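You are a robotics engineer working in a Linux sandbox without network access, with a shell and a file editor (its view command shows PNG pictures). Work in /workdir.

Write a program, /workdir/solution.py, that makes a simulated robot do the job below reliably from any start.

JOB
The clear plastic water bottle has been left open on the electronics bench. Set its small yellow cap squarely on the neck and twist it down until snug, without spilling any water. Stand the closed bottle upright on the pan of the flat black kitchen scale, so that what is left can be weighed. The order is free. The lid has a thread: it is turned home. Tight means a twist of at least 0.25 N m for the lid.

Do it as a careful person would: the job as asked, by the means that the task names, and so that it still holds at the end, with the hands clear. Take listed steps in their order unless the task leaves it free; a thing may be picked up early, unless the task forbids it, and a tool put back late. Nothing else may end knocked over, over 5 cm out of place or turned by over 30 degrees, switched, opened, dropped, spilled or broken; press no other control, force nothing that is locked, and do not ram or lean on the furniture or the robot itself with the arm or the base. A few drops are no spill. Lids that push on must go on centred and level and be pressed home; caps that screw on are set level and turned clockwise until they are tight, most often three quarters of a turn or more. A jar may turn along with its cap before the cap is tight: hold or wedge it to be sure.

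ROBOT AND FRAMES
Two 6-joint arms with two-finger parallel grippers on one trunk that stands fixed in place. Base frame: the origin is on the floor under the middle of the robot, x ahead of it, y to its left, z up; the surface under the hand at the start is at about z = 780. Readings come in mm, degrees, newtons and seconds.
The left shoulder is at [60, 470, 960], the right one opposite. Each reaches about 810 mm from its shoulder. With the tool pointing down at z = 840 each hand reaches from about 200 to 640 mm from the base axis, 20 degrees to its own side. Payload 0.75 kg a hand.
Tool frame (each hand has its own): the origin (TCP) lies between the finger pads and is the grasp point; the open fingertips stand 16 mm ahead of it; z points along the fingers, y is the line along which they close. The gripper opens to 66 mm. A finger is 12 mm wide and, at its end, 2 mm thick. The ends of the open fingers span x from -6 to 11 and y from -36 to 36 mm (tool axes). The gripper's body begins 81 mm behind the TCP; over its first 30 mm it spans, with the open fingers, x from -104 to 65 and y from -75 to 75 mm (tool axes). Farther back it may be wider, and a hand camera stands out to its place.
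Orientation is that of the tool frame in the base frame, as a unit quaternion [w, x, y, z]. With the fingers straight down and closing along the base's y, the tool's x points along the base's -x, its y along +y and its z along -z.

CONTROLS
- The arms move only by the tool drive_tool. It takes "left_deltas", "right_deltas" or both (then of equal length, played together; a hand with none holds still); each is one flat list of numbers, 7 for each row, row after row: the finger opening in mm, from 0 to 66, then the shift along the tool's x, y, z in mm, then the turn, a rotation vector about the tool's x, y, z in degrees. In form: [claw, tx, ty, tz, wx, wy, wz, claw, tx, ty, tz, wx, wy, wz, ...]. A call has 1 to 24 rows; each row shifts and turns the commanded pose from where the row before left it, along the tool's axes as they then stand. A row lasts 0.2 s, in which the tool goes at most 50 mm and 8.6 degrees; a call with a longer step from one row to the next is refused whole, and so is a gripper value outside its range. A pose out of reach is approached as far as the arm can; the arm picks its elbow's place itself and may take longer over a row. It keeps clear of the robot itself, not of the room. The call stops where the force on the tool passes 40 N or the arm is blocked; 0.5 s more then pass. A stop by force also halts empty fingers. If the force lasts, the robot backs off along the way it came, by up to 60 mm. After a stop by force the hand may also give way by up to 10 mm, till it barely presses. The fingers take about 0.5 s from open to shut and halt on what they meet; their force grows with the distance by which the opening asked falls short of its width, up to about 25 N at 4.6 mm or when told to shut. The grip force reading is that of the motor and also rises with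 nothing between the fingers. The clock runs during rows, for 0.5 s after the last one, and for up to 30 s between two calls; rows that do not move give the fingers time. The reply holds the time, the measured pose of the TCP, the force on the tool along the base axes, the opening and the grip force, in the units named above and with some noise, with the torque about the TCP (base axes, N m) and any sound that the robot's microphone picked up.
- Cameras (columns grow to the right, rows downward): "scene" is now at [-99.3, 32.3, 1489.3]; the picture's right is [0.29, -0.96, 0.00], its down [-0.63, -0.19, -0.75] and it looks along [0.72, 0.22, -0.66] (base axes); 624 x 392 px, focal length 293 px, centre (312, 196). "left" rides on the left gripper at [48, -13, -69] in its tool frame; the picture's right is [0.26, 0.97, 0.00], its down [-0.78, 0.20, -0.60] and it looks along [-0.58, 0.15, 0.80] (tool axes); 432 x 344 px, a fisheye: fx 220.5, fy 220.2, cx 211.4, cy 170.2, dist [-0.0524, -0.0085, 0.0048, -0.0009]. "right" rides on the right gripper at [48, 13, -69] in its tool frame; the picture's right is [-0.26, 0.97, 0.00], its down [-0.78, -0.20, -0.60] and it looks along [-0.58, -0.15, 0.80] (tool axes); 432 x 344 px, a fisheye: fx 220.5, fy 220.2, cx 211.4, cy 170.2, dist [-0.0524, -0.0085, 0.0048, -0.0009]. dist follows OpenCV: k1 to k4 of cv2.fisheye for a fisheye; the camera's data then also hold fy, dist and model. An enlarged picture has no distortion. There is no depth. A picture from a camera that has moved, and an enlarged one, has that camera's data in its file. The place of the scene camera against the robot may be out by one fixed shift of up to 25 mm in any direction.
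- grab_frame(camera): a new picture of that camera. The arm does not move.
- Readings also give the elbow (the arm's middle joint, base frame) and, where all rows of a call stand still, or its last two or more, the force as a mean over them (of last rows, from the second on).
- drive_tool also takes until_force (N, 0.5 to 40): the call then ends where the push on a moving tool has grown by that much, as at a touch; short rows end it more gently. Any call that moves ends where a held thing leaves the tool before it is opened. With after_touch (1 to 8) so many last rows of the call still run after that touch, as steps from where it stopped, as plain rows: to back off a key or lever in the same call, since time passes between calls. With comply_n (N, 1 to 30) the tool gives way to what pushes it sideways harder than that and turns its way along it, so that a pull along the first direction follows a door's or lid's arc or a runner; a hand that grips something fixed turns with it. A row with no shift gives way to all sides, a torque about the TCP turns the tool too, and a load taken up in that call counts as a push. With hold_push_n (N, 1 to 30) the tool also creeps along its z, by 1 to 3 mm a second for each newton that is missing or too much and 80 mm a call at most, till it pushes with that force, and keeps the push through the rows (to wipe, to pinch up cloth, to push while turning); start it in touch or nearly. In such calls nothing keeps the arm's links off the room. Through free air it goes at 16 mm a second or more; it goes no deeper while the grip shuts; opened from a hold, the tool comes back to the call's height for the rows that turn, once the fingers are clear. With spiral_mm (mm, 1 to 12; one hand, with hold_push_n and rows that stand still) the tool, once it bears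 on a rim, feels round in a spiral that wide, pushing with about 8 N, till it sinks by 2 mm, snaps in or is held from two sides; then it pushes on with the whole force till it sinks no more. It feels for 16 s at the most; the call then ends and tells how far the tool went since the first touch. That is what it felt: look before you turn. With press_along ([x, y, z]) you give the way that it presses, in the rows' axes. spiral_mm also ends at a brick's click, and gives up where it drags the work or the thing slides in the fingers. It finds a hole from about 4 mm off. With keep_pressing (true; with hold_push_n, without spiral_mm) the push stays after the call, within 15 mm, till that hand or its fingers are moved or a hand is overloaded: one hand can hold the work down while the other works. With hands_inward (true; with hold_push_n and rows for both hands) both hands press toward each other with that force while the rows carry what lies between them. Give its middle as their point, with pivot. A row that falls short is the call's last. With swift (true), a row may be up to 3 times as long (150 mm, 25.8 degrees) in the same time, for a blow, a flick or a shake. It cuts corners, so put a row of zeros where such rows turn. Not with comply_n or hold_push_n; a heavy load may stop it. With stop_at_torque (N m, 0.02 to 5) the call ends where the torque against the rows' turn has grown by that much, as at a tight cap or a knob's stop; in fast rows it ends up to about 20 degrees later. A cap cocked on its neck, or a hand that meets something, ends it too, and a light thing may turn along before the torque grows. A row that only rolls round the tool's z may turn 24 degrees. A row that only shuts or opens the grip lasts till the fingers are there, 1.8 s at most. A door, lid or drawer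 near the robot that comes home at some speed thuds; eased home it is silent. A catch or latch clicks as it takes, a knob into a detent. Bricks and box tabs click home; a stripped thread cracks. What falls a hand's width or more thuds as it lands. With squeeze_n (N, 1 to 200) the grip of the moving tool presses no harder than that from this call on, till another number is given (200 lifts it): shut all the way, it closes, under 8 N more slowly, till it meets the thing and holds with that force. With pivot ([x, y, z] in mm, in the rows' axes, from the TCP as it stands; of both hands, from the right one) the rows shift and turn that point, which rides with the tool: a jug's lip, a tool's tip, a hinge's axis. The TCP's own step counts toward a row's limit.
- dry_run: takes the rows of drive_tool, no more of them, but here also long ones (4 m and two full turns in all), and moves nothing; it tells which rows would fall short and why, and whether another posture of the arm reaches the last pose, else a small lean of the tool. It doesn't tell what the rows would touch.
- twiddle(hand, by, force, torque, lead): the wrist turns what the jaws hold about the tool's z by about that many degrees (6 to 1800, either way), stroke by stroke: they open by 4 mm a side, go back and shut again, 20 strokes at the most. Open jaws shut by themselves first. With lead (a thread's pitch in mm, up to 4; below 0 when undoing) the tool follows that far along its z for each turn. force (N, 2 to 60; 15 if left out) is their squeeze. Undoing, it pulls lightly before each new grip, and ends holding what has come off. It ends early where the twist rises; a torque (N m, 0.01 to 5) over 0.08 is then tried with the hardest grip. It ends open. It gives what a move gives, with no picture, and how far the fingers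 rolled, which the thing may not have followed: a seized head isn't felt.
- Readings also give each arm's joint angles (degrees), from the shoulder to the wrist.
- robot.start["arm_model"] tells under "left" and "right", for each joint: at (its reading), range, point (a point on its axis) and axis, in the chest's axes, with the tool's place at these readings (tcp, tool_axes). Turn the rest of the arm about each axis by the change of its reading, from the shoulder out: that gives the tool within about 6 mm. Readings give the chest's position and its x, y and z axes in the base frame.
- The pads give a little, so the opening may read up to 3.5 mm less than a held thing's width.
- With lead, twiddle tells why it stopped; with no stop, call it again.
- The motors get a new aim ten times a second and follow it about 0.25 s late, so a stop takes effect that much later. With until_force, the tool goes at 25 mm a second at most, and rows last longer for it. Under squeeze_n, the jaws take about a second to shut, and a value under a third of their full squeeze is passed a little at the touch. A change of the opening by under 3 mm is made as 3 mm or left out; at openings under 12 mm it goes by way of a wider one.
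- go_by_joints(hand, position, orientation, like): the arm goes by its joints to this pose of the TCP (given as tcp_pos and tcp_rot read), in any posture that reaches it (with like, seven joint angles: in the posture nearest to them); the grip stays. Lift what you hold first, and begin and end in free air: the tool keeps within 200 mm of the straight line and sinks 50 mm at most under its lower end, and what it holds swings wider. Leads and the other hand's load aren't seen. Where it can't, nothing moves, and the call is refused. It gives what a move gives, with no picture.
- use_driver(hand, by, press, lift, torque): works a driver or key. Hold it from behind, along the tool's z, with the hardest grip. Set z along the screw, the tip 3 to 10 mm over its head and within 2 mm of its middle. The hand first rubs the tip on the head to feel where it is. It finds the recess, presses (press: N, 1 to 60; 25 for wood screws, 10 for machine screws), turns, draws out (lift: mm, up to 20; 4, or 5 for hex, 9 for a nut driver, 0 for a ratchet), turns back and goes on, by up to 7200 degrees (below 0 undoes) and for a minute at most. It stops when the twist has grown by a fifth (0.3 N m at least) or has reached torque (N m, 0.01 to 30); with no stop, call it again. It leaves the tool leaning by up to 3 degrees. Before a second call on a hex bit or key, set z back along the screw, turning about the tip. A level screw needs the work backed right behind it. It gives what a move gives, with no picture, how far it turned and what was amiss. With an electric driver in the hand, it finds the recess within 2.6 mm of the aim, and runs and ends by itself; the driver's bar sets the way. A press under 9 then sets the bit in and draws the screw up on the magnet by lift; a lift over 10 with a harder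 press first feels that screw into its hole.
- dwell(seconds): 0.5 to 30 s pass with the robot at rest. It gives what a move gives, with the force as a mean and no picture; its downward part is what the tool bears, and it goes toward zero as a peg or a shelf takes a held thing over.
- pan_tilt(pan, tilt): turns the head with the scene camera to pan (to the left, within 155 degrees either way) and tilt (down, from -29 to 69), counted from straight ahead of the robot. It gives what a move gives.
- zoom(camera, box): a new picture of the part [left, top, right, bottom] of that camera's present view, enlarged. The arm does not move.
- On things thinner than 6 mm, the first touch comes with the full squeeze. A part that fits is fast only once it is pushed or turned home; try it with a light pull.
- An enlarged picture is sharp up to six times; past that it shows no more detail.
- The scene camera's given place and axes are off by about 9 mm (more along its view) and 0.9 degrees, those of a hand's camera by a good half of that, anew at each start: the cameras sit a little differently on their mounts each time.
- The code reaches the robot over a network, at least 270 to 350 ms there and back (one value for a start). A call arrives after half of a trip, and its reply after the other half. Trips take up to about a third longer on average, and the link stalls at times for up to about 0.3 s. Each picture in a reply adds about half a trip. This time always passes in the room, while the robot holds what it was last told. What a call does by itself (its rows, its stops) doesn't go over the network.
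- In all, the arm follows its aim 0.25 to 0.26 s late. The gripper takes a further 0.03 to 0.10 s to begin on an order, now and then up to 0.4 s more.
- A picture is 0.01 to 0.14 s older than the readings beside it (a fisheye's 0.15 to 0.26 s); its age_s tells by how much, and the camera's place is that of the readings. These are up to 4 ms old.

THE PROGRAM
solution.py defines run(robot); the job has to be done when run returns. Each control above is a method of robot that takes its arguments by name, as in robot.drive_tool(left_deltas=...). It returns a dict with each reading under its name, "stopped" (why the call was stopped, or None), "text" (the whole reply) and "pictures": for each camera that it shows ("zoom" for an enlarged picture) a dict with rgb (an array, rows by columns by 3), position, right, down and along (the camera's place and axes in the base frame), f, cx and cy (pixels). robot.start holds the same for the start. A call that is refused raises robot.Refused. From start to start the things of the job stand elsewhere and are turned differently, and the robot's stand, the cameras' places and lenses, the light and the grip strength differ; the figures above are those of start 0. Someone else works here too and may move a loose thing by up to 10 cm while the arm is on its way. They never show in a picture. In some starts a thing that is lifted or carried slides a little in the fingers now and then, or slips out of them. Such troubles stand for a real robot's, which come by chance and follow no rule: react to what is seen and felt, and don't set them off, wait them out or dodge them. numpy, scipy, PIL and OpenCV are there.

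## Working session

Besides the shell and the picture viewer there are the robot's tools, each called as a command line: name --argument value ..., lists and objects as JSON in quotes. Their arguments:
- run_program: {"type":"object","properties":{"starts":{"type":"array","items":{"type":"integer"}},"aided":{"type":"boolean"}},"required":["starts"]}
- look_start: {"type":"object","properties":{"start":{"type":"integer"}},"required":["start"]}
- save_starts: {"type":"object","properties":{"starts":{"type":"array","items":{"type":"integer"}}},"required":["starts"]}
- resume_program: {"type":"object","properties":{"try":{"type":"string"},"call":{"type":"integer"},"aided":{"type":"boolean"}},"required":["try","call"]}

Start 0 reads:
clock: 0.0
left_tcp_pos: [277.4, 85.1, 1099.0]
left_tcp_rot: [-0.003, 0.001, 1.0, 0.004]
left_force: [0.7, 1.1, -0.4]
left_wrist_torque: [0.01, 0.05, 0.01]
left_width: 66.0
left_gripper_force: 0.1
left_joint angles: [60.5, 18.9, 0.0, 56.8, 0.0, 104.9, 60.4]
left_elbow: [135.0, 336.1, 1225.0]
right_tcp_pos: [261.4, -126.3, 1099.2]
right_tcp_rot: [-0.003, 0.0, 1.0, -0.004]
right_force: [-0.2, 0.0, 0.4]
right_wrist_torque: [-0.01, 0.0, -0.01]
right_width: 66.0
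right_gripper_force: 0.0
right_joint angles: [59.6, 8.9, 0.0, 71.2, 0.0, 100.6, 59.6]
right_elbow: [113.1, -379.1, 1246.8]
chest position: [-0.0, 0.0, 960.0]
chest axes: [[1.0, -0.0002, 0.0], [0.0002, 1.0, 0.0], [0.0, 0.0, 1.0]]
head pan, tilt: [16.7, 41.3]
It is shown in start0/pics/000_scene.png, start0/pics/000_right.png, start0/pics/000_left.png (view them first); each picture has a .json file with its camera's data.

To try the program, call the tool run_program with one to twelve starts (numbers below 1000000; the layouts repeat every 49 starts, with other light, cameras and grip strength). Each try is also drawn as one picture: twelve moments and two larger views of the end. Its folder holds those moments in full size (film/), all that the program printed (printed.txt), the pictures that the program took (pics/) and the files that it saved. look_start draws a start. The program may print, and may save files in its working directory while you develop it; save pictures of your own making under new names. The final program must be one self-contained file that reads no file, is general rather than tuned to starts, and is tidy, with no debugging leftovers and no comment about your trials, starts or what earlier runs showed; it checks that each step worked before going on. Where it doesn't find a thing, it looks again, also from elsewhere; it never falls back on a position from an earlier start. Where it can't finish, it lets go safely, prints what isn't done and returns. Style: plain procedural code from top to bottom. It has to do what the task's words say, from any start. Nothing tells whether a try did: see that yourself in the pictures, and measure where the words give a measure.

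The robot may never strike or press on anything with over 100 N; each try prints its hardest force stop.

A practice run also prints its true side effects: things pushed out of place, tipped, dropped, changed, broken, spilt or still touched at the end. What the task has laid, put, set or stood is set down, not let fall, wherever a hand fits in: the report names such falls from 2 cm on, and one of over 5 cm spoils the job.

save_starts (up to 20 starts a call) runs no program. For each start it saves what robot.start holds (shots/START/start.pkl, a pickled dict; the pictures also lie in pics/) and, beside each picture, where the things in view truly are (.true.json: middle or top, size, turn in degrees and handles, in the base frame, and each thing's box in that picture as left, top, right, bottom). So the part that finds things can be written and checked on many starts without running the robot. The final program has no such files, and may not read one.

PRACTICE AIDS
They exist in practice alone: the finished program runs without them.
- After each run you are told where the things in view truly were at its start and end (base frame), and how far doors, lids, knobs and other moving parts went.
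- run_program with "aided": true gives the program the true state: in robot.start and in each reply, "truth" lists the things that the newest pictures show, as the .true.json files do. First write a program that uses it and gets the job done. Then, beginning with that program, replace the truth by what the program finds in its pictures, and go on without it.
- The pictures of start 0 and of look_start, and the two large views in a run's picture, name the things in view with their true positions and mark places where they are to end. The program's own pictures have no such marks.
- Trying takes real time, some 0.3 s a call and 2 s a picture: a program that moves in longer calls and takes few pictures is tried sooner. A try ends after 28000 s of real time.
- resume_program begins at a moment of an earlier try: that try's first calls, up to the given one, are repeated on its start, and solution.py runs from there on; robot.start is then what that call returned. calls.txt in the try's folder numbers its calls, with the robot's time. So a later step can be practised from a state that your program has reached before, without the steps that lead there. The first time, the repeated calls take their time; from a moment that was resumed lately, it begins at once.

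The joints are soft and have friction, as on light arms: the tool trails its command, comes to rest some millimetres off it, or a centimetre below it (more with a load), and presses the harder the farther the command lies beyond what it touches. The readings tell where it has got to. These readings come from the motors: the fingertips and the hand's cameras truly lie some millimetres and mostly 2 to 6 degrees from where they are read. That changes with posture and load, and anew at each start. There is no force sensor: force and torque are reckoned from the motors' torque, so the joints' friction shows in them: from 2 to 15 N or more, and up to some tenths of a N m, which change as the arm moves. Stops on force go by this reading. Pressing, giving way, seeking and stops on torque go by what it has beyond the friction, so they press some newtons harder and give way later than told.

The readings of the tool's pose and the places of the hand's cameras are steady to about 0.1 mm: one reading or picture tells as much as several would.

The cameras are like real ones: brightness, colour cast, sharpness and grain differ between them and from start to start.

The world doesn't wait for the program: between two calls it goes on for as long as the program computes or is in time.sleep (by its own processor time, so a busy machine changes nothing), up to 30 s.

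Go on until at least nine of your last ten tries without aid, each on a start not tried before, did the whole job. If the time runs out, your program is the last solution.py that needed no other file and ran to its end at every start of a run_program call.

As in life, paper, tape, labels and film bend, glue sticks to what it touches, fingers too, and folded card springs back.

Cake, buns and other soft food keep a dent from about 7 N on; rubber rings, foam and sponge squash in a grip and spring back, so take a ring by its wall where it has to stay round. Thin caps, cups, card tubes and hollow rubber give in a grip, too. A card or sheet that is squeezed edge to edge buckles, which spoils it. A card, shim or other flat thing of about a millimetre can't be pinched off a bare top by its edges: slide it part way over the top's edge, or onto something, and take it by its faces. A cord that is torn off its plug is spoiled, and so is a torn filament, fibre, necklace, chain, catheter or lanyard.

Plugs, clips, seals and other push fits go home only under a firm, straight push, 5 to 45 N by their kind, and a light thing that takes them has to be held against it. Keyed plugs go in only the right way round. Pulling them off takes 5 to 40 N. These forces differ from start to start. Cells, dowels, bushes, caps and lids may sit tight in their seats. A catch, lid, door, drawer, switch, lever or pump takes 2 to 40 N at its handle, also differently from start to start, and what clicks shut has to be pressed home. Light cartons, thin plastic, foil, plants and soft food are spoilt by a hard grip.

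```bash
cd /workdir; ls -laR . | head -50; cat start0/pics/*.json; nproc; free -g; python3 -c "import numpy, scipy, cv2, PIL; print(numpy.__version__, scipy.__version__, cv2.__version__, PIL.__version__)"; python3 --version
```

```text
.:
total 16
drwxr-xr-x  4 agent agent 4096 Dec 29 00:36 .
drwxr-xr-x 22 root  root  4096 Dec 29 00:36 ..
drwxr-xr-x  2 agent agent 4096 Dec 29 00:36 pics
drwxr-xr-x  3 agent agent 4096 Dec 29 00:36 start0

./pics:
total 8
drwxr-xr-x 2 agent agent 4096 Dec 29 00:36 .
drwxr-xr-x 4 agent agent 4096 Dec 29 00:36 ..

./start0:
total 12
drwxr-xr-x 3 agent agent 4096 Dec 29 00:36 .
drwxr-xr-x 4 agent agent 4096 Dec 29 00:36 ..
drwxr-xr-x 2 agent agent 4096 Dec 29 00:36 pics

./start0/pics:
total 736
drwxr-xr-x 2 agent agent   4096 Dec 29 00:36 .
drwxr-xr-x 3 agent agent   4096 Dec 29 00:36 ..
-rw-r--r-- 1 agent agent    273 Jan  1  1970 000_left.json
-rw-r--r-- 1 agent agent 191771 Jan  1  1970 000_left.png
-rw-r--r-- 1 agent agent    275 Jan  1  1970 000_right.json
-rw-r--r-- 1 agent agent 193514 Jan  1  1970 000_right.png
-rw-r--r-- 1 agent agent    193 Jan  1  1970 000_scene.json
-rw-r--r-- 1 agent agent 340912 Jan  1  1970 000_scene.png
{"position": [230.2, 72.5, 1169.8], "right": [-0.2549, 0.9669, 0.0091], "down": [0.7783, 0.1995, 0.5953], "along": [0.5738, 0.1589, -0.8034], "f": 220.5, "cx": 211.4, "cy": 170.2, "fy": 220.2, "dist": [-0.0524, -0.0085, 0.0048, -0.0009], "model": "fisheye", "age_s": 0.196}{"position": [214.8, -113.7, 1169.3], "right": [0.2546, 0.967, -0.0109], "down": [0.7786, -0.1983, 0.5954], "along": [0.5735, -0.1601, -0.8034], "f": 220.5, "cx": 211.4, "cy": 170.2, "fy": 220.2, "dist": [-0.0524, -0.0085, 0.0048, -0.0009], "model": "fisheye", "age_s": 0.18}{"position": [-99.3, 32.3, 1489.3], "right": [0.2866, -0.958, 0.0],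 "down": [-0.6326, -0.1893, -0.751], "along": [0.7195, 0.2153, -0.6603], "f": 292.7, "cx": 312.0, "cy": 196.0, "age_s": 0.036}2
               total        used        free      shared  buff/cache   available
Mem:               3           0           3           0           0           3
Swap:              0           0           0
2.3.5 1.16.1 4.12.0 12.3.0
Python 3.13.15
```

View /workdir/start0/pics/000_scene.png

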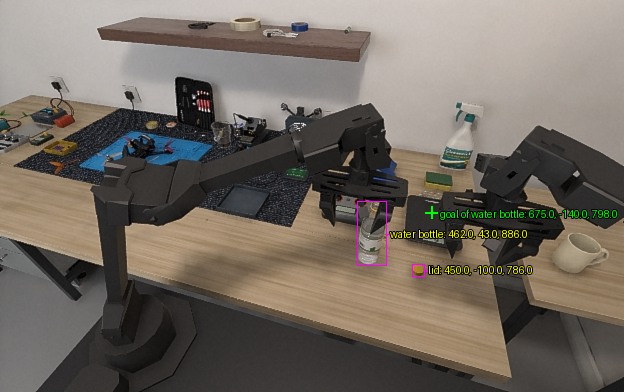

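View /workdir/start0/pics/000_left.png

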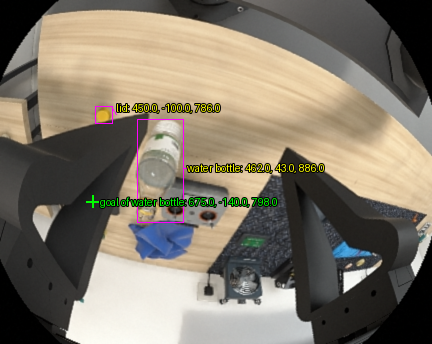

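View /workdir/start0/pics/000_right.png

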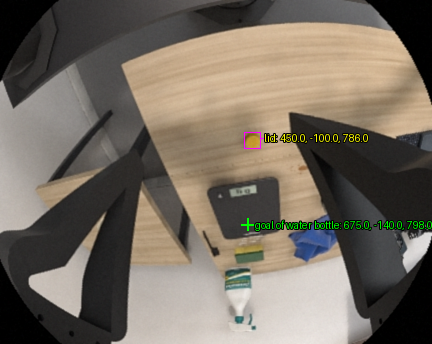

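save_starts --starts '[0,1,2,3,4,5,6,7,8,9,10,11,12,13,14,15,16,17,18,19]'

```text
shots/0: start.pkl, pics/000_scene.true.json, pics/000_right.true.json, pics/000_left.true.json
shots/1: start.pkl, pics/000_scene.true.json, pics/000_right.true.json, pics/000_left.true.json
shots/2: start.pkl, pics/000_scene.true.json, pics/000_right.true.json, pics/000_left.true.json
shots/3: start.pkl, pics/000_scene.true.json, pics/000_right.true.json, pics/000_left.true.json
shots/4: start.pkl, pics/000_scene.true.json, pics/000_right.true.json, pics/000_left.true.json
shots/5: start.pkl, pics/000_scene.true.json, pics/000_right.true.json, pics/000_left.true.json
shots/6: start.pkl, pics/000_scene.true.json, pics/000_right.true.json, pics/000_left.true.json
shots/7: start.pkl, pics/000_scene.true.json, pics/000_right.true.json, pics/000_left.true.json
shots/8: start.pkl, pics/000_scene.true.json, pics/000_right.true.json, pics/000_left.true.json
shots/9: start.pkl, pics/000_scene.true.json, pics/000_right.true.json, pics/000_left.true.json
shots/10: start.pkl, pics/000_scene.true.json, pics/000_right.true.json, pics/000_left.true.json
shots/11: start.pkl, pics/000_scene.true.json, pics/000_right.true.json, pics/000_left.true.json
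shots/12: start.pkl, pics/000_scene.true.json, pics/000_right.true.json, pics/000_left.true.json
shots/13: start.pkl, pics/000_scene.true.json, pics/000_right.true.json, pics/000_left.true.json
shots/14: start.pkl, pics/000_scene.true.json, pics/000_right.true.json, pics/000_left.true.json
shots/15: start.pkl, pics/000_scene.true.json, pics/000_right.true.json, pics/000_left.true.json
shots/16: start.pkl, pics/000_scene.true.json, pics/000_right.true.json, pics/000_left.true.json
shots/17: start.pkl, pics/000_scene.true.json, pics/000_right.true.json, pics/000_left.true.json
shots/18: start.pkl, pics/000_scene.true.json, pics/000_right.true.json, pics/000_left.true.json
shots/19: start.pkl, pics/000_scene.true.json, pics/000_right.true.json, pics/000_left.true.json
```

```bash
cd /workdir; ls shots/0 shots/0/pics; cat shots/0/pics/*.true.json; python3 -c "
import pickle,pprint
s=pickle.load(open('shots/0/start.pkl','rb'))
for k,v in s.items():
    if k=='pictures':
        for c,p in v.items():
            print(c,{a:(b if a!='rgb' else b.shape) for a,b in p.items()})
    else:
        print(k); pprint.pprint(v,width=200)
"
```

```text
shots/0:
pics
start.pkl

shots/0/pics:
000_left.json
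000_left.png
000_left.true.json
000_right.json
000_right.png
000_right.true.json
000_scene.json
000_scene.png
000_scene.true.json
{"time_s": 0.0, "things": [{"name": "water bottle", "centre": [462.0, 43.0, 886.0], "size": [64.0, 64.0, 213.0], "yaw": 107.0, "tilt": 0, "foot_top_z": [780.0, 993.0], "box": [137, 119, 183, 222]}, {"name": "kitchen scale pan", "top": [675.0, -140.0, 798.0], "size": [146.0, 140.0], "yaw": -90.0}, {"name": "lid", "centre": [450.0, -100.0, 786.0], "size": [32.0, 32.0, 13.0], "yaw": -90.0, "tilt": 0, "foot_top_z": [780.0, 793.0], "box": [95, 106, 112, 123]}]}{"time_s": 0.0, "things": [{"name": "water bottle", "centre": [462.0, 43.0, 886.0], "size": [64.0, 64.0, 213.0], "yaw": 107.0, "tilt": 0, "foot_top_z": [780.0, 993.0]}, {"name": "kitchen scale pan", "top": [675.0, -140.0, 798.0], "size": [146.0, 140.0], "yaw": -90.0}, {"name": "lid", "centre": [450.0, -100.0, 786.0], "size": [32.0, 32.0, 13.0], "yaw": -90.0, "tilt": 0, "foot_top_z": [780.0, 793.0], "box": [244, 132, 260, 148]}]}{"time_s": 0.0, "things": [{"name": "water bottle", "centre": [462.0, 43.0, 886.0], "size": [64.0, 64.0, 213.0], "yaw": 107.0, "tilt": 0, "foot_top_z": [780.0, 993.0], "box": [357, 201, 386, 265]}, {"name": "kitchen scale pan", "top": [675.0, -140.0, 798.0], "size": [146.0, 140.0], "yaw": -90.0}, {"name": "lid", "centre": [450.0, -100.0, 786.0], "size": [32.0, 32.0, 13.0], "yaw": -90.0, "tilt": 0, "foot_top_z": [780.0, 793.0], "box": [412, 264, 424, 276]}]}stopped
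None
text
('clock: 0.0\n'
 'left_tcp_pos: [277.4, 85.1, 1099.0]\n'
 'left_tcp_rot: [-0.003, 0.001, 1.0, 0.004]\n'
 'left_force: [0.7, 1.1, -0.4]\n'
 'left_wrist_torque: [0.01, 0.05, 0.01]\n'
 'left_width: 66.0\n'
 'left_gripper_force: 0.1\n'
 'left_joint angles: [60.5, 18.9, 0.0, 56.8, 0.0, 104.9, 60.4]\n'
 'left_elbow: [135.0, 336.1, 1225.0]\n'
 'right_tcp_pos: [261.4, -126.3, 1099.2]\n'
 'right_tcp_rot: [-0.003, 0.0, 1.0, -0.004]\n'
 'right_force: [-0.2, 0.0, 0.4]\n'
 'right_wrist_torque: [-0.01, 0.0, -0.01]\n'
 'right_width: 66.0\n'
 'right_gripper_force: 0.0\n'
 'right_joint angles: [59.6, 8.9, 0.0, 71.2, 0.0, 100.6, 59.6]\n'
 'right_elbow: [113.1, -379.1, 1246.8]\n'
 'chest position: [-0.0, 0.0, 960.0]\n'
 'chest axes: [[1.0, -0.0002, 0.0], [0.0002, 1.0, 0.0], [0.0, 0.0, 1.0]]\n'
 'head pan, tilt: [16.7, 41.3]')
clock
0.0
left_tcp_pos
[277.4, 85.1, 1099.0]
left_tcp_rot
[-0.003, 0.001, 1.0, 0.004]
left_force
[0.7, 1.1, -0.4]
left_wrist_torque
[0.01, 0.05, 0.01]
left_width
66.0
left_gripper_force
0.1
left_joint angles
[60.5, 18.9, 0.0, 56.8, 0.0, 104.9, 60.4]
left_elbow
[135.0, 336.1, 1225.0]
right_tcp_pos
[261.4, -126.3, 1099.2]
right_tcp_rot
[-0.003, 0.0, 1.0, -0.004]
right_force
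[-0.2, 0.0, 0.4]
right_wrist_torque
[-0.01, 0.0, -0.01]
right_width
66.0
right_gripper_force
0.0
right_joint angles
[59.6, 8.9, 0.0, 71.2, 0.0, 100.6, 59.6]
right_elbow
[113.1, -379.1, 1246.8]
chest position
[-0.0, 0.0, 960.0]
chest axes
[[1.0, -0.0002, 0.0], [0.0002, 1.0, 0.0], [0.0, 0.0, 1.0]]
head pan, tilt
[16.7, 41.3]
scene {'position': array([ -99.3,   32.3, 1489.3]), 'right': array([ 0.2866, -0.958 ,  0.    ]), 'down': array([-0.6326, -0.1893, -0.751 ]), 'along': array([ 0.7195,  0.2153, -0.6603]), 'f': 292.7, 'cx': 312.0, 'cy': 196.0, 'age_s': 0.036, 'rgb': (392, 624, 3)}
right {'position': array([ 214.8, -113.7, 1169.3]), 'right': array([ 0.2546,  0.967 , -0.0109]), 'down': array([ 0.7786, -0.1983,  0.5954]), 'along': array([ 0.5735, -0.1601, -0.8034]), 'f': 220.5, 'cx': 211.4, 'cy': 170.2, 'fy': 220.2, 'dist': array([-0.0524, -0.0085,  0.0048, -0.0009]), 'model': 'fisheye', 'age_s': 0.18, 'rgb': (344, 432, 3)}
left {'position': array([ 230.2,   72.5, 1169.8]), 'right': array([-0.2549,  0.9669,  0.0091]), 'down': array([0.7783, 0.1995, 0.5953]), 'along': array([ 0.5738,  0.1589, -0.8034]), 'f': 220.5, 'cx': 211.4, 'cy': 170.2, 'fy': 220.2, 'dist': array([-0.0524, -0.0085,  0.0048, -0.0009]), 'model': 'fisheye', 'age_s': 0.196, 'rgb': (344, 432, 3)}
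arm_model
{'left': {'at': [60.53, 18.86, 0.0, 56.82, 0.01, 104.93, 60.38],
          'axis': [[0.0, 0.0, -1.0], [0.8706, 0.492, 0.0], [0.0, 0.0, 0.0], [0.8706, 0.492, 0.0], [-0.4767, 0.8435, -0.2474], [0.8706, 0.492, -0.0001], [0.0053, -0.0092, 0.9999]],
          'point': [[60.0, 470.0, -48.0], [60.0, 470.0, 0.0], [60.0, 470.0, 0.0], [135.4, 336.5, 264.6], [230.8, 167.8, 314.1], [278.4, 83.5, 338.9], [277.9, 84.4, 234.1]],
          'range': [[-175.0, 175.0], [-104.0, 70.0], [0.0, 0.0], [2.0, 178.0], [-175.0, 175.0], [-105.0, 126.0], [-175.0, 175.0]],
          'slides': [False, False, False, False, False, False, False],
          'tcp': [277.5, 85.3, 139.1],
          'tool_axes': [[-1.0, 0.0018, 0.0045], [0.0018, 1.0, 0.0091], [-0.0045, 0.0092, -0.9999]]},
 'right': {'at': [59.65, 8.87, 0.0, 71.21, 0.0, 100.56, 59.55],
           'axis': [[0.0, 0.0, 1.0], [-0.8629, 0.5053, 0.0], [0.0, 0.0, 0.0], [-0.8629, 0.5053, 0.0], [0.4978, 0.85, 0.1724], [-0.8629, 0.5053, 0.0], [-0.0056, -0.0095, -0.9999]],
           'point': [[60.0, -470.0, -48.1], [60.0, -470.0, 0.0], [60.0, -470.0, 0.0], [113.1, -379.3, 287.2], [212.7, -209.3, 321.7], [262.4, -124.3, 339.0], [261.8, -125.3, 234.2]],
           'range': [[-175.0, 175.0], [-104.0, 70.0], [0.0, 0.0], [2.0, 178.0], [-175.0, 175.0], [-105.0, 126.0], [-175.0, 175.0]],
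           'slides': [False, False, False, False, False, False, False],
           'tcp': [261.4, -126.2, 139.2],
           'tool_axes': [[-1.0, -0.0008, 0.0048], [-0.0008, 1.0, -0.0095], [-0.0048, -0.0095, -0.9999]]}}
```

save_starts --starts '[20,21,22,23,24,25,26,27,28,29,30,31,32,33,34,35,36,37,38,39]'

```text
shots/20: start.pkl, pics/000_scene.true.json, pics/000_right.true.json, pics/000_left.true.json
shots/21: start.pkl, pics/000_scene.true.json, pics/000_right.true.json, pics/000_left.true.json
shots/22: start.pkl, pics/000_scene.true.json, pics/000_right.true.json, pics/000_left.true.json
shots/23: start.pkl, pics/000_scene.true.json, pics/000_right.true.json, pics/000_left.true.json
shots/24: start.pkl, pics/000_scene.true.json, pics/000_right.true.json, pics/000_left.true.json
shots/25: start.pkl, pics/000_scene.true.json, pics/000_right.true.json, pics/000_left.true.json
shots/26: start.pkl, pics/000_scene.true.json, pics/000_right.true.json, pics/000_left.true.json
shots/27: start.pkl, pics/000_scene.true.json, pics/000_right.true.json, pics/000_left.true.json
shots/28: start.pkl, pics/000_scene.true.json, pics/000_right.true.json, pics/000_left.true.json
shots/29: start.pkl, pics/000_scene.true.json, pics/000_right.true.json, pics/000_left.true.json
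shots/30: start.pkl, pics/000_scene.true.json, pics/000_right.true.json, pics/000_left.true.json
shots/31: start.pkl, pics/000_scene.true.json, pics/000_right.true.json, pics/000_left.true.json
shots/32: start.pkl, pics/000_scene.true.json, pics/000_right.true.json, pics/000_left.true.json
shots/33: start.pkl, pics/000_scene.true.json, pics/000_right.true.json, pics/000_left.true.json
shots/34: start.pkl, pics/000_scene.true.json, pics/000_right.true.json, pics/000_left.true.json
shots/35: start.pkl, pics/000_scene.true.json, pics/000_right.true.json, pics/000_left.true.json
shots/36: start.pkl, pics/000_scene.true.json, pics/000_right.true.json, pics/000_left.true.json
shots/37: start.pkl, pics/000_scene.true.json, pics/000_right.true.json, pics/000_left.true.json
shots/38: start.pkl, pics/000_scene.true.json, pics/000_right.true.json, pics/000_left.true.json
shots/39: start.pkl, pics/000_scene.true.json, pics/000_right.true.json, pics/000_left.true.json
```

```bash
cd /workdir; python3 -c "
import pickle,json
for i in range(40):
    s=pickle.load(open(f'shots/{i}/start.pkl','rb'))
    T={}
    for c in ['scene','left','right']:
        for t in json.load(open(f'shots/{i}/pics/000_{c}.true.json'))['things']:
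            T.setdefault(t['name'],t)
    b=T.get('water bottle',{});l=T.get('lid',{});p=T.get('kitchen scale pan',{})
    print(i,'B',b.get('centre'),b.get('size'),b.get('foot_top_z'),'L',l.get('centre'),l.get('size'),l.get('tilt'),'P',p.get('top'),p.get('size'),p.get('yaw'), [k for k in T if k not in ('water bottle','lid','kitchen scale pan')])
print()
for i in range(40):
    s=pickle.load(open(f'shots/{i}/start.pkl','rb'))
    print(i,s['left_tcp_pos'],s['right_tcp_pos'],s['head pan, tilt'],s['chest position'],s['pictures']['scene']['position'],s['pictures']['scene']['f'],s['pictures']['scene']['rgb'].shape,s['pictures']['left']['f'],s['pictures']['right']['f'], s['arm_model']['left']['point'][1])
"
```

```text
0 B [462.0, 43.0, 886.0] [64.0, 64.0, 213.0] [780.0, 993.0] L [450.0, -100.0, 786.0] [32.0, 32.0, 13.0] 0 P [675.0, -140.0, 798.0] [146.0, 140.0] -90.0 []
1 B [373.0, -65.0, 886.0] [64.0, 64.0, 213.0] [780.0, 993.0] L [450.0, -100.0, 786.0] [32.0, 32.0, 13.0] 0 P [675.0, -140.0, 798.0] [146.0, 140.0] -90.0 ['kitchen scale tare button']
2 B [451.0, -53.0, 886.0] [64.0, 64.0, 213.0] [780.0, 993.0] L [450.0, -150.0, 786.0] [32.0, 32.0, 13.0] 0 P [675.0, -190.0, 798.0] [146.0, 140.0] -90.0 []
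3 B [414.0, 30.0, 886.0] [64.0, 64.0, 213.0] [780.0, 993.0] L [450.0, -150.0, 786.0] [32.0, 32.0, 13.0] 0 P [675.0, -190.0, 798.0] [146.0, 140.0] -90.0 []
4 B [429.0, -42.0, 886.0] [64.0, 64.0, 213.0] [780.0, 993.0] L [450.0, -150.0, 786.0] [32.0, 32.0, 13.0] 0 P [675.0, -190.0, 798.0] [146.0, 140.0] -90.0 []
5 B [362.0, -21.0, 886.0] [64.0, 64.0, 213.0] [780.0, 993.0] L [450.0, -100.0, 786.0] [32.0, 32.0, 13.0] 0 P [675.0, -140.0, 798.0] [146.0, 140.0] -90.0 []
6 B [403.0, -13.0, 886.0] [64.0, 64.0, 213.0] [780.0, 993.0] L [450.0, -150.0, 786.0] [32.0, 32.0, 13.0] 0 P [675.0, -190.0, 798.0] [146.0, 140.0] -90.0 []
7 B [458.0, 141.0, 886.0] [64.0, 64.0, 213.0] [780.0, 993.0] L [450.0, -50.0, 786.0] [32.0, 32.0, 13.0] 0 P [675.0, -90.0, 798.0] [146.0, 140.0] -90.0 []
8 B [379.0, -68.0, 886.0] [64.0, 64.0, 213.0] [780.0, 993.0] L [450.0, -100.0, 786.0] [32.0, 32.0, 13.0] 0 P [675.0, -140.0, 798.0] [146.0, 140.0] -90.0 []
9 B [386.0, 25.0, 886.0] [64.0, 64.0, 213.0] [780.0, 993.0] L [450.0, -100.0, 786.0] [32.0, 32.0, 13.0] 0 P [675.0, -140.0, 798.0] [146.0, 140.0] -90.0 []
10 B [487.0, 17.0, 886.0] [64.0, 64.0, 213.0] [780.0, 993.0] L [450.0, -100.0, 786.0] [32.0, 32.0, 13.0] 0 P [675.0, -140.0, 798.0] [146.0, 140.0] -90.0 []
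11 B [497.0, 96.0, 886.0] [64.0, 64.0, 213.0] [780.0, 993.0] L [450.0, -100.0, 786.0] [32.0, 32.0, 13.0] 0 P [675.0, -140.0, 798.0] [146.0, 140.0] -90.0 ['propeller tray']
12 B [436.0, 28.0, 886.0] [64.0, 64.0, 213.0] [780.0, 993.0] L [450.0, -150.0, 786.0] [32.0, 32.0, 13.0] 0 P [675.0, -190.0, 798.0] [146.0, 140.0] -90.0 []
13 B [430.0, 20.0, 886.0] [64.0, 64.0, 213.0] [780.0, 993.0] L [450.0, -100.0, 786.0] [32.0, 32.0, 13.0] 0 P [675.0, -140.0, 798.0] [146.0, 140.0] -90.0 []
14 B [387.0, 77.0, 886.0] [64.0, 64.0, 213.0] [780.0, 993.0] L [450.0, -50.0, 786.0] [32.0, 32.0, 13.0] 0 P [675.0, -90.0, 798.0] [146.0, 140.0] -90.0 []
15 B [427.0, 46.0, 886.0] [64.0, 64.0, 213.0] [780.0, 993.0] L [450.0, -150.0, 786.0] [32.0, 32.0, 13.0] 0 P [675.0, -190.0, 798.0] [146.0, 140.0] -90.0 []
16 B [453.0, -68.0, 886.0] [64.0, 64.0, 213.0] [780.0, 993.0] L [450.0, -150.0, 786.0] [32.0, 32.0, 13.0] 0 P [675.0, -190.0, 798.0] [146.0, 140.0] -90.0 []
17 B [488.0, 139.0, 886.0] [64.0, 64.0, 213.0] [780.0, 993.0] L [450.0, -100.0, 786.0] [32.0, 32.0, 13.0] 0 P [675.0, -140.0, 798.0] [146.0, 140.0] -90.0 []
18 B [361.0, -15.0, 886.0] [64.0, 64.0, 213.0] [780.0, 993.0] L [450.0, -100.0, 786.0] [32.0, 32.0, 13.0] 0 P [675.0, -140.0, 798.0] [146.0, 140.0] -90.0 []
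19 B [405.0, 55.0, 886.0] [64.0, 64.0, 213.0] [780.0, 993.0] L [450.0, -50.0, 786.0] [32.0, 32.0, 13.0] 0 P [675.0, -90.0, 798.0] [146.0, 140.0] -90.0 []
20 B [378.0, -62.0, 886.0] [64.0, 64.0, 213.0] [780.0, 993.0] L None None None P [675.0, -140.0, 798.0] [146.0, 140.0] -90.0 []
21 B [452.0, 47.0, 886.0] [64.0, 64.0, 213.0] [780.0, 993.0] L [450.0, -100.0, 786.0] [32.0, 32.0, 13.0] 0 P [675.0, -140.0, 798.0] [146.0, 140.0] -90.0 []
22 B [452.0, 22.0, 886.0] [64.0, 64.0, 213.0] [780.0, 993.0] L [450.0, -150.0, 786.0] [32.0, 32.0, 13.0] 0 P [675.0, -190.0, 798.0] [146.0, 140.0] -90.0 []
23 B [494.0, 186.0, 886.0] [64.0, 64.0, 213.0] [780.0, 993.0] L [450.0, -50.0, 786.0] [32.0, 32.0, 13.0] 0 P [675.0, -90.0, 798.0] [146.0, 140.0] -90.0 []
24 B [497.0, 53.0, 886.0] [64.0, 64.0, 213.0] [780.0, 993.0] L [450.0, -50.0, 786.0] [32.0, 32.0, 13.0] 0 P [675.0, -90.0, 798.0] [146.0, 140.0] -90.0 ['propeller tray']
25 B [447.0, 30.0, 886.0] [64.0, 64.0, 213.0] [780.0, 993.0] L [450.0, -50.0, 786.0] [32.0, 32.0, 13.0] 0 P [675.0, -90.0, 798.0] [146.0, 140.0] -90.0 []
26 B [361.0, 63.0, 886.0] [64.0, 64.0, 213.0] [780.0, 993.0] L [450.0, -50.0, 786.0] [32.0, 32.0, 13.0] 0 P [675.0, -90.0, 798.0] [146.0, 140.0] -90.0 []
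27 B [416.0, 1.0, 886.0] [64.0, 64.0, 213.0] [780.0, 993.0] L [450.0, -100.0, 786.0] [32.0, 32.0, 13.0] 0 P [675.0, -140.0, 798.0] [146.0, 140.0] -90.0 []
28 B [470.0, 175.0, 886.0] [64.0, 64.0, 213.0] [780.0, 993.0] L [450.0, -50.0, 786.0] [32.0, 32.0, 13.0] 0 P [675.0, -90.0, 798.0] [146.0, 140.0] -90.0 ['radio transmitter']
29 B [389.0, 14.0, 886.0] [64.0, 64.0, 213.0] [780.0, 993.0] L [450.0, -50.0, 786.0] [32.0, 32.0, 13.0] 0 P [675.0, -90.0, 798.0] [146.0, 140.0] -90.0 []
30 B [419.0, 98.0, 886.0] [64.0, 64.0, 213.0] [780.0, 993.0] L [450.0, -50.0, 786.0] [32.0, 32.0, 13.0] 0 P [675.0, -90.0, 798.0] [146.0, 140.0] -90.0 ['radio transmitter']
31 B [372.0, -64.0, 886.0] [64.0, 64.0, 213.0] [780.0, 993.0] L [450.0, -100.0, 786.0] [32.0, 32.0, 13.0] 0 P [675.0, -140.0, 798.0] [146.0, 140.0] -90.0 ['kitchen scale']
32 B [379.0, -99.0, 886.0] [64.0, 64.0, 213.0] [780.0, 993.0] L None None None P [675.0, -190.0, 798.0] [146.0, 140.0] -90.0 []
33 B [452.0, 74.0, 886.0] [64.0, 64.0, 213.0] [780.0, 993.0] L [450.0, -100.0, 786.0] [32.0, 32.0, 13.0] 0 P [675.0, -140.0, 798.0] [146.0, 140.0] -90.0 []
34 B [442.0, -8.0, 886.0] [64.0, 64.0, 213.0] [780.0, 993.0] L [450.0, -150.0, 786.0] [32.0, 32.0, 13.0] 0 P [675.0, -190.0, 798.0] [146.0, 140.0] -90.0 []
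35 B [480.0, -24.0, 886.0] [64.0, 64.0, 213.0] [780.0, 993.0] L [450.0, -150.0, 786.0] [32.0, 32.0, 13.0] 0 P [675.0, -190.0, 798.0] [146.0, 140.0] -90.0 []
36 B [447.0, -38.0, 886.0] [64.0, 64.0, 213.0] [780.0, 993.0] L [450.0, -150.0, 786.0] [32.0, 32.0, 13.0] 0 P [675.0, -190.0, 798.0] [146.0, 140.0] -90.0 []
37 B [476.0, -26.0, 886.0] [64.0, 64.0, 213.0] [780.0, 993.0] L [450.0, -100.0, 786.0] [32.0, 32.0, 13.0] 0 P [675.0, -140.0, 798.0] [146.0, 140.0] -90.0 []
38 B [385.0, 0.0, 886.0] [64.0, 64.0, 213.0] [780.0, 993.0] L [450.0, -100.0, 786.0] [32.0, 32.0, 13.0] 0 P [675.0, -140.0, 798.0] [146.0, 140.0] -90.0 []
39 B [394.0, 59.0, 886.0] [64.0, 64.0, 213.0] [780.0, 993.0] L [450.0, -100.0, 786.0] [32.0, 32.0, 13.0] 0 P [675.0, -140.0, 798.0] [146.0, 140.0] -90.0 []

0 [277.4, 85.1, 1099.0] [261.4, -126.3, 1099.2] [16.7, 41.3] [-0.0, 0.0, 960.0] [ -99.3   32.3 1489.3] 292.7 (392, 624, 3) 220.5 220.5 [60.0, 470.0, 0.0]
1 [286.2, 47.2, 1097.4] [337.3, -248.0, 1100.3] [-12.0, 47.0] [-0.1, -0.0, 960.1] [-103.9  -22.  1478.6] 288.2 (392, 624, 3) 220.5 220.5 [60.0, 470.0, 0.0]
2 [279.0, 80.1, 1098.1] [301.3, -185.8, 1132.1] [-26.7, 54.1] [-0.1, -0.1, 960.1] [-122.   -42.7 1466. ] 301.9 (392, 624, 3) 220.5 220.5 [60.0, 470.0, 0.0]
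3 [282.1, 66.8, 1121.8] [259.2, -129.5, 1099.6] [12.3, 39.3] [0.0, -0.1, 960.0] [ -95.    24.4 1493.3] 269.2 (392, 624, 3) 220.5 220.5 [60.0, 470.0, 0.0]
4 [288.5, 34.5, 1096.7] [330.7, -256.4, 1099.7] [-4.3, 52.6] [-0.1, -0.1, 960.0] [-109.8   -7.3 1468.6] 313.2 (392, 624, 3) 220.5 220.5 [60.0, 470.0, 0.0]
5 [283.5, 62.9, 1097.9] [308.2, -174.2, 1100.1] [-15.4, 49.7] [0.0, -0.0, 960.1] [-108.9  -27.  1473.7] 262.8 (392, 624, 3) 220.5 220.5 [60.0, 470.0, 0.0]
6 [282.2, 70.3, 1098.3] [285.0, -211.0, 1148.6] [-24.2, 41.0] [0.0, 0.0, 960.1] [-104.   -46.4 1490.1] 288.0 (392, 624, 3) 220.5 220.5 [60.0, 470.0, 0.0]
7 [262.4, 124.9, 1119.9] [277.3, -85.2, 1099.0] [13.9, 54.3] [0.1, 0.2, 960.0] [-115.    22.8 1465.8] 282.8 (392, 624, 3) 220.5 220.5 [60.0, 470.0, 0.0]
8 [287.5, 37.7, 1097.8] [309.3, -172.7, 1099.8] [9.4, 51.9] [0.0, -0.0, 960.0] [-109.7   16.1 1469.9] 250.4 (392, 624, 3) 220.5 220.5 [60.0, 470.0, 0.0]
9 [283.7, 61.5, 1097.9] [264.3, -120.3, 1099.1] [15.4, 60.6] [-0.0, -0.0, 960.2] [-125.5   22.4 1456. ] 244.3 (392, 624, 3) 220.5 220.5 [60.0, 470.0, 0.0]
10 [268.0, 110.6, 1099.5] [294.9, -196.2, 1100.1] [-10.7, 41.9] [0.0, 0.0, 959.8] [ -97.2  -20.7 1488.2] 263.4 (392, 624, 3) 220.5 220.5 [60.0, 470.0, 0.0]
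11 [333.0, 712.6, 1088.3] [311.5, -168.8, 1099.6] [-19.4, 54.5] [0.0, -0.0, 960.0] [-117.8  -31.3 1465.4] 269.7 (392, 624, 3) 220.5 220.5 [60.0, 470.0, 0.0]
12 [277.8, 85.5, 1098.3] [300.2, -187.9, 1099.8] [-3.3, 38.9] [-0.0, 0.1, 959.9] [ -92.    -6.7 1494.3] 261.8 (392, 624, 3) 220.5 220.5 [60.0, 470.0, 0.0]
13 [272.4, 99.6, 1099.3] [266.1, -114.6, 1099.4] [-10.4, 46.3] [-0.0, 0.0, 959.9] [-102.4  -19.1 1479.9] 295.0 (392, 624, 3) 220.5 220.5 [60.0, 470.0, 0.0]
14 [270.7, 104.6, 1099.4] [272.8, -96.8, 1099.2] [16.9, 52.1] [-0.1, 0.0, 960.2] [-113.    28.6 1469.5] 249.0 (392, 624, 3) 220.5 220.5 [60.0, 470.0, 0.0]
15 [277.1, 86.4, 1098.7] [255.7, -136.3, 1138.9] [-8.7, 38.0] [-0.0, 0.1, 960.0] [ -92.3  -17.5 1496. ] 271.0 (392, 624, 3) 220.5 220.5 [60.0, 470.0, 0.0]
16 [283.0, 65.0, 1098.2] [303.5, -183.3, 1099.7] [1.0, 47.8] [-0.0, -0.0, 960.0] [-102.6    1.8 1477.1] 309.9 (392, 624, 3) 220.5 220.5 [60.0, 470.0, 0.0]
17 [269.0, 109.4, 1098.9] [271.4, -104.2, 1098.8] [1.7, 39.8] [-0.2, -0.2, 960.0] [ -92.9    3.4 1492.3] 237.3 (392, 624, 3) 220.5 220.5 [60.0, 470.0, 0.0]
18 [280.0, 79.2, 1098.4] [312.3, -166.7, 1100.0] [-5.5, 47.5] [0.3, -0.1, 960.1] [-102.8  -10.  1477.6] 284.1 (392, 624, 3) 220.5 220.5 [60.0, 470.0, 0.0]
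19 [272.9, 98.2, 1099.9] [261.2, -127.1, 1099.6] [-1.6, 55.0] [0.0, -0.0, 959.9] [-113.3   -2.7 1464.7] 252.2 (392, 624, 3) 220.5 220.5 [60.0, 470.0, 0.0]
20 [282.1, 67.1, 1120.5] [301.0, -186.7, 1100.0] [12.5, 42.1] [-0.0, -0.1, 959.9] [ -98.1   24.2 1487.9] 238.6 (392, 624, 3) 220.5 220.5 [60.0, 470.0, 0.0]
21 [265.2, 119.3, 1099.8] [262.3, -123.7, 1099.1] [-16.9, 46.1] [-0.0, -0.0, 960.0] [-105.   -31.  1480.4] 267.8 (392, 624, 3) 220.5 220.5 [60.0, 470.0, 0.0]
22 [283.6, 60.1, 1097.8] [306.5, -177.5, 1099.7] [8.7, 51.5] [-0.1, -0.1, 960.1] [-109.    15.  1470.6] 238.9 (392, 624, 3) 220.5 220.5 [60.0, 470.0, 0.0]
23 [305.0, 180.8, 1141.6] [273.0, -98.5, 1129.9] [0.9, 33.9] [0.1, -0.2, 960.0] [ -87.     2.  1504.5] 237.6 (392, 624, 3) 220.5 220.5 [60.0, 470.0, 0.0]
24 [331.8, 714.2, 1085.6] [273.6, -97.0, 1099.0] [13.4, 49.1] [0.1, 0.1, 960.1] [-107.2   23.8 1474.8] 252.1 (392, 624, 3) 220.5 220.5 [60.0, 470.0, 0.0]
25 [274.2, 95.9, 1099.3] [310.9, -169.4, 1099.8] [-14.9, 44.5] [0.1, -0.2, 960.0] [-101.9  -27.9 1483.3] 233.1 (392, 624, 3) 220.5 220.5 [60.0, 470.0, 0.0]
26 [263.0, 121.7, 1099.3] [259.7, -129.1, 1099.3] [7.6, 47.1] [-0.1, 0.1, 960.2] [-102.6   13.8 1478.3] 281.1 (392, 624, 3) 220.5 220.5 [60.0, 470.0, 0.0]
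27 [279.8, 76.6, 1098.9] [257.3, -133.1, 1131.9] [-9.2, 51.6] [0.1, 0.1, 960.0] [-109.2  -15.9 1470.4] 312.4 (392, 624, 3) 220.5 220.5 [60.0, 470.0, 0.0]
28 [314.7, 164.1, 1099.4] [268.0, -111.2, 1098.7] [-14.0, 49.9] [-0.0, 0.0, 960.1] [-108.7  -24.5 1473.2] 272.0 (392, 624, 3) 220.5 220.5 [60.0, 470.0, 0.0]
29 [274.8, 92.8, 1098.3] [262.6, -123.9, 1099.4] [-14.7, 53.4] [-0.0, -0.1, 960.0] [-113.9  -24.4 1467.3] 272.2 (392, 624, 3) 220.5 220.5 [60.0, 470.0, 0.0]
30 [306.9, 177.2, 1098.8] [265.9, -115.3, 1133.8] [13.4, 58.6] [0.1, 0.0, 960.4] [-121.5   20.4 1458.9] 243.2 (392, 624, 3) 220.5 220.5 [60.0, 470.0, 0.0]
31 [287.0, 44.3, 1098.0] [343.4, -238.1, 1099.2] [-27.0, 50.3] [-0.0, -0.1, 959.9] [-117.1  -45.7 1472.8] 262.3 (392, 624, 3) 220.5 220.5 [60.0, 470.0, 0.0]
32 [283.7, 62.7, 1098.7] [317.7, -272.7, 1139.8] [3.7, 42.1] [0.0, -0.2, 960.1] [ -95.6    7.1 1487.9] 261.5 (392, 624, 3) 220.5 220.5 [60.0, 470.0, 0.0]
33 [278.3, 83.9, 1098.7] [311.7, -168.6, 1099.7] [9.0, 56.4] [-0.0, -0.1, 960.1] [-116.5   14.3 1462.4] 234.0 (392, 624, 3) 220.5 220.5 [60.0, 470.0, 0.0]
34 [283.0, 65.9, 1098.0] [301.9, -185.1, 1099.1] [-12.0, 38.3] [0.0, -0.3, 960.0] [ -93.7  -24.  1495.4] 241.6 (392, 624, 3) 220.5 220.5 [60.0, 470.0, 0.0]
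35 [282.8, 66.7, 1099.1] [329.0, -258.6, 1099.9] [-5.4, 51.9] [-0.2, -0.1, 959.9] [-108.9   -9.3 1469.9] 288.8 (392, 624, 3) 220.5 220.5 [60.0, 470.0, 0.0]
36 [278.9, 81.6, 1098.8] [289.5, -203.9, 1128.9] [-15.1, 41.7] [0.1, 0.0, 960.0] [ -98.8  -29.3 1488.7] 262.5 (392, 624, 3) 220.5 220.5 [60.0, 470.0, 0.0]
37 [272.4, 101.4, 1098.4] [301.1, -186.9, 1099.8] [-20.9, 47.2] [0.2, 0.0, 959.9] [-108.8  -37.6 1478.3] 280.6 (392, 624, 3) 220.5 220.5 [60.0, 470.0, 0.0]
38 [285.5, 52.4, 1097.7] [307.6, -176.1, 1100.3] [-0.1, 52.1] [-0.1, -0.0, 960.0] [-1.0880e+02 -3.0000e-01  1.4696e+03] 274.9 (392, 624, 3) 220.5 220.5 [60.0, 470.0, 0.0]
39 [275.2, 92.7, 1122.3] [268.0, -110.3, 1098.8] [-9.3, 36.5] [0.1, 0.0, 960.0] [ -91.   -18.9 1499. ] 242.3 (392, 624, 3) 220.5 220.5 [60.0, 470.0, 0.0]
```

```bash
cd /workdir; mkdir -p view; python3 -c "
import pickle,cv2,numpy as np
for g in range(4):
    ims=[]
    for i in range(g*9,g*9+9):
        s=pickle.load(open(f'shots/{i}/start.pkl','rb'))
        im=cv2.resize(s['pictures']['scene']['rgb'],(624,392)).copy()
        cv2.putText(im,str(i),(5,25),0,0.9,(255,0,0),2)
        ims.append(im)
    M=np.vstack([np.hstack(ims[r*3:r*3+3]) for r in range(3)])
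    cv2.imwrite(f'view/scenes{g}.png',M[:,:,::-1])
"
```

```text
(no output)
```

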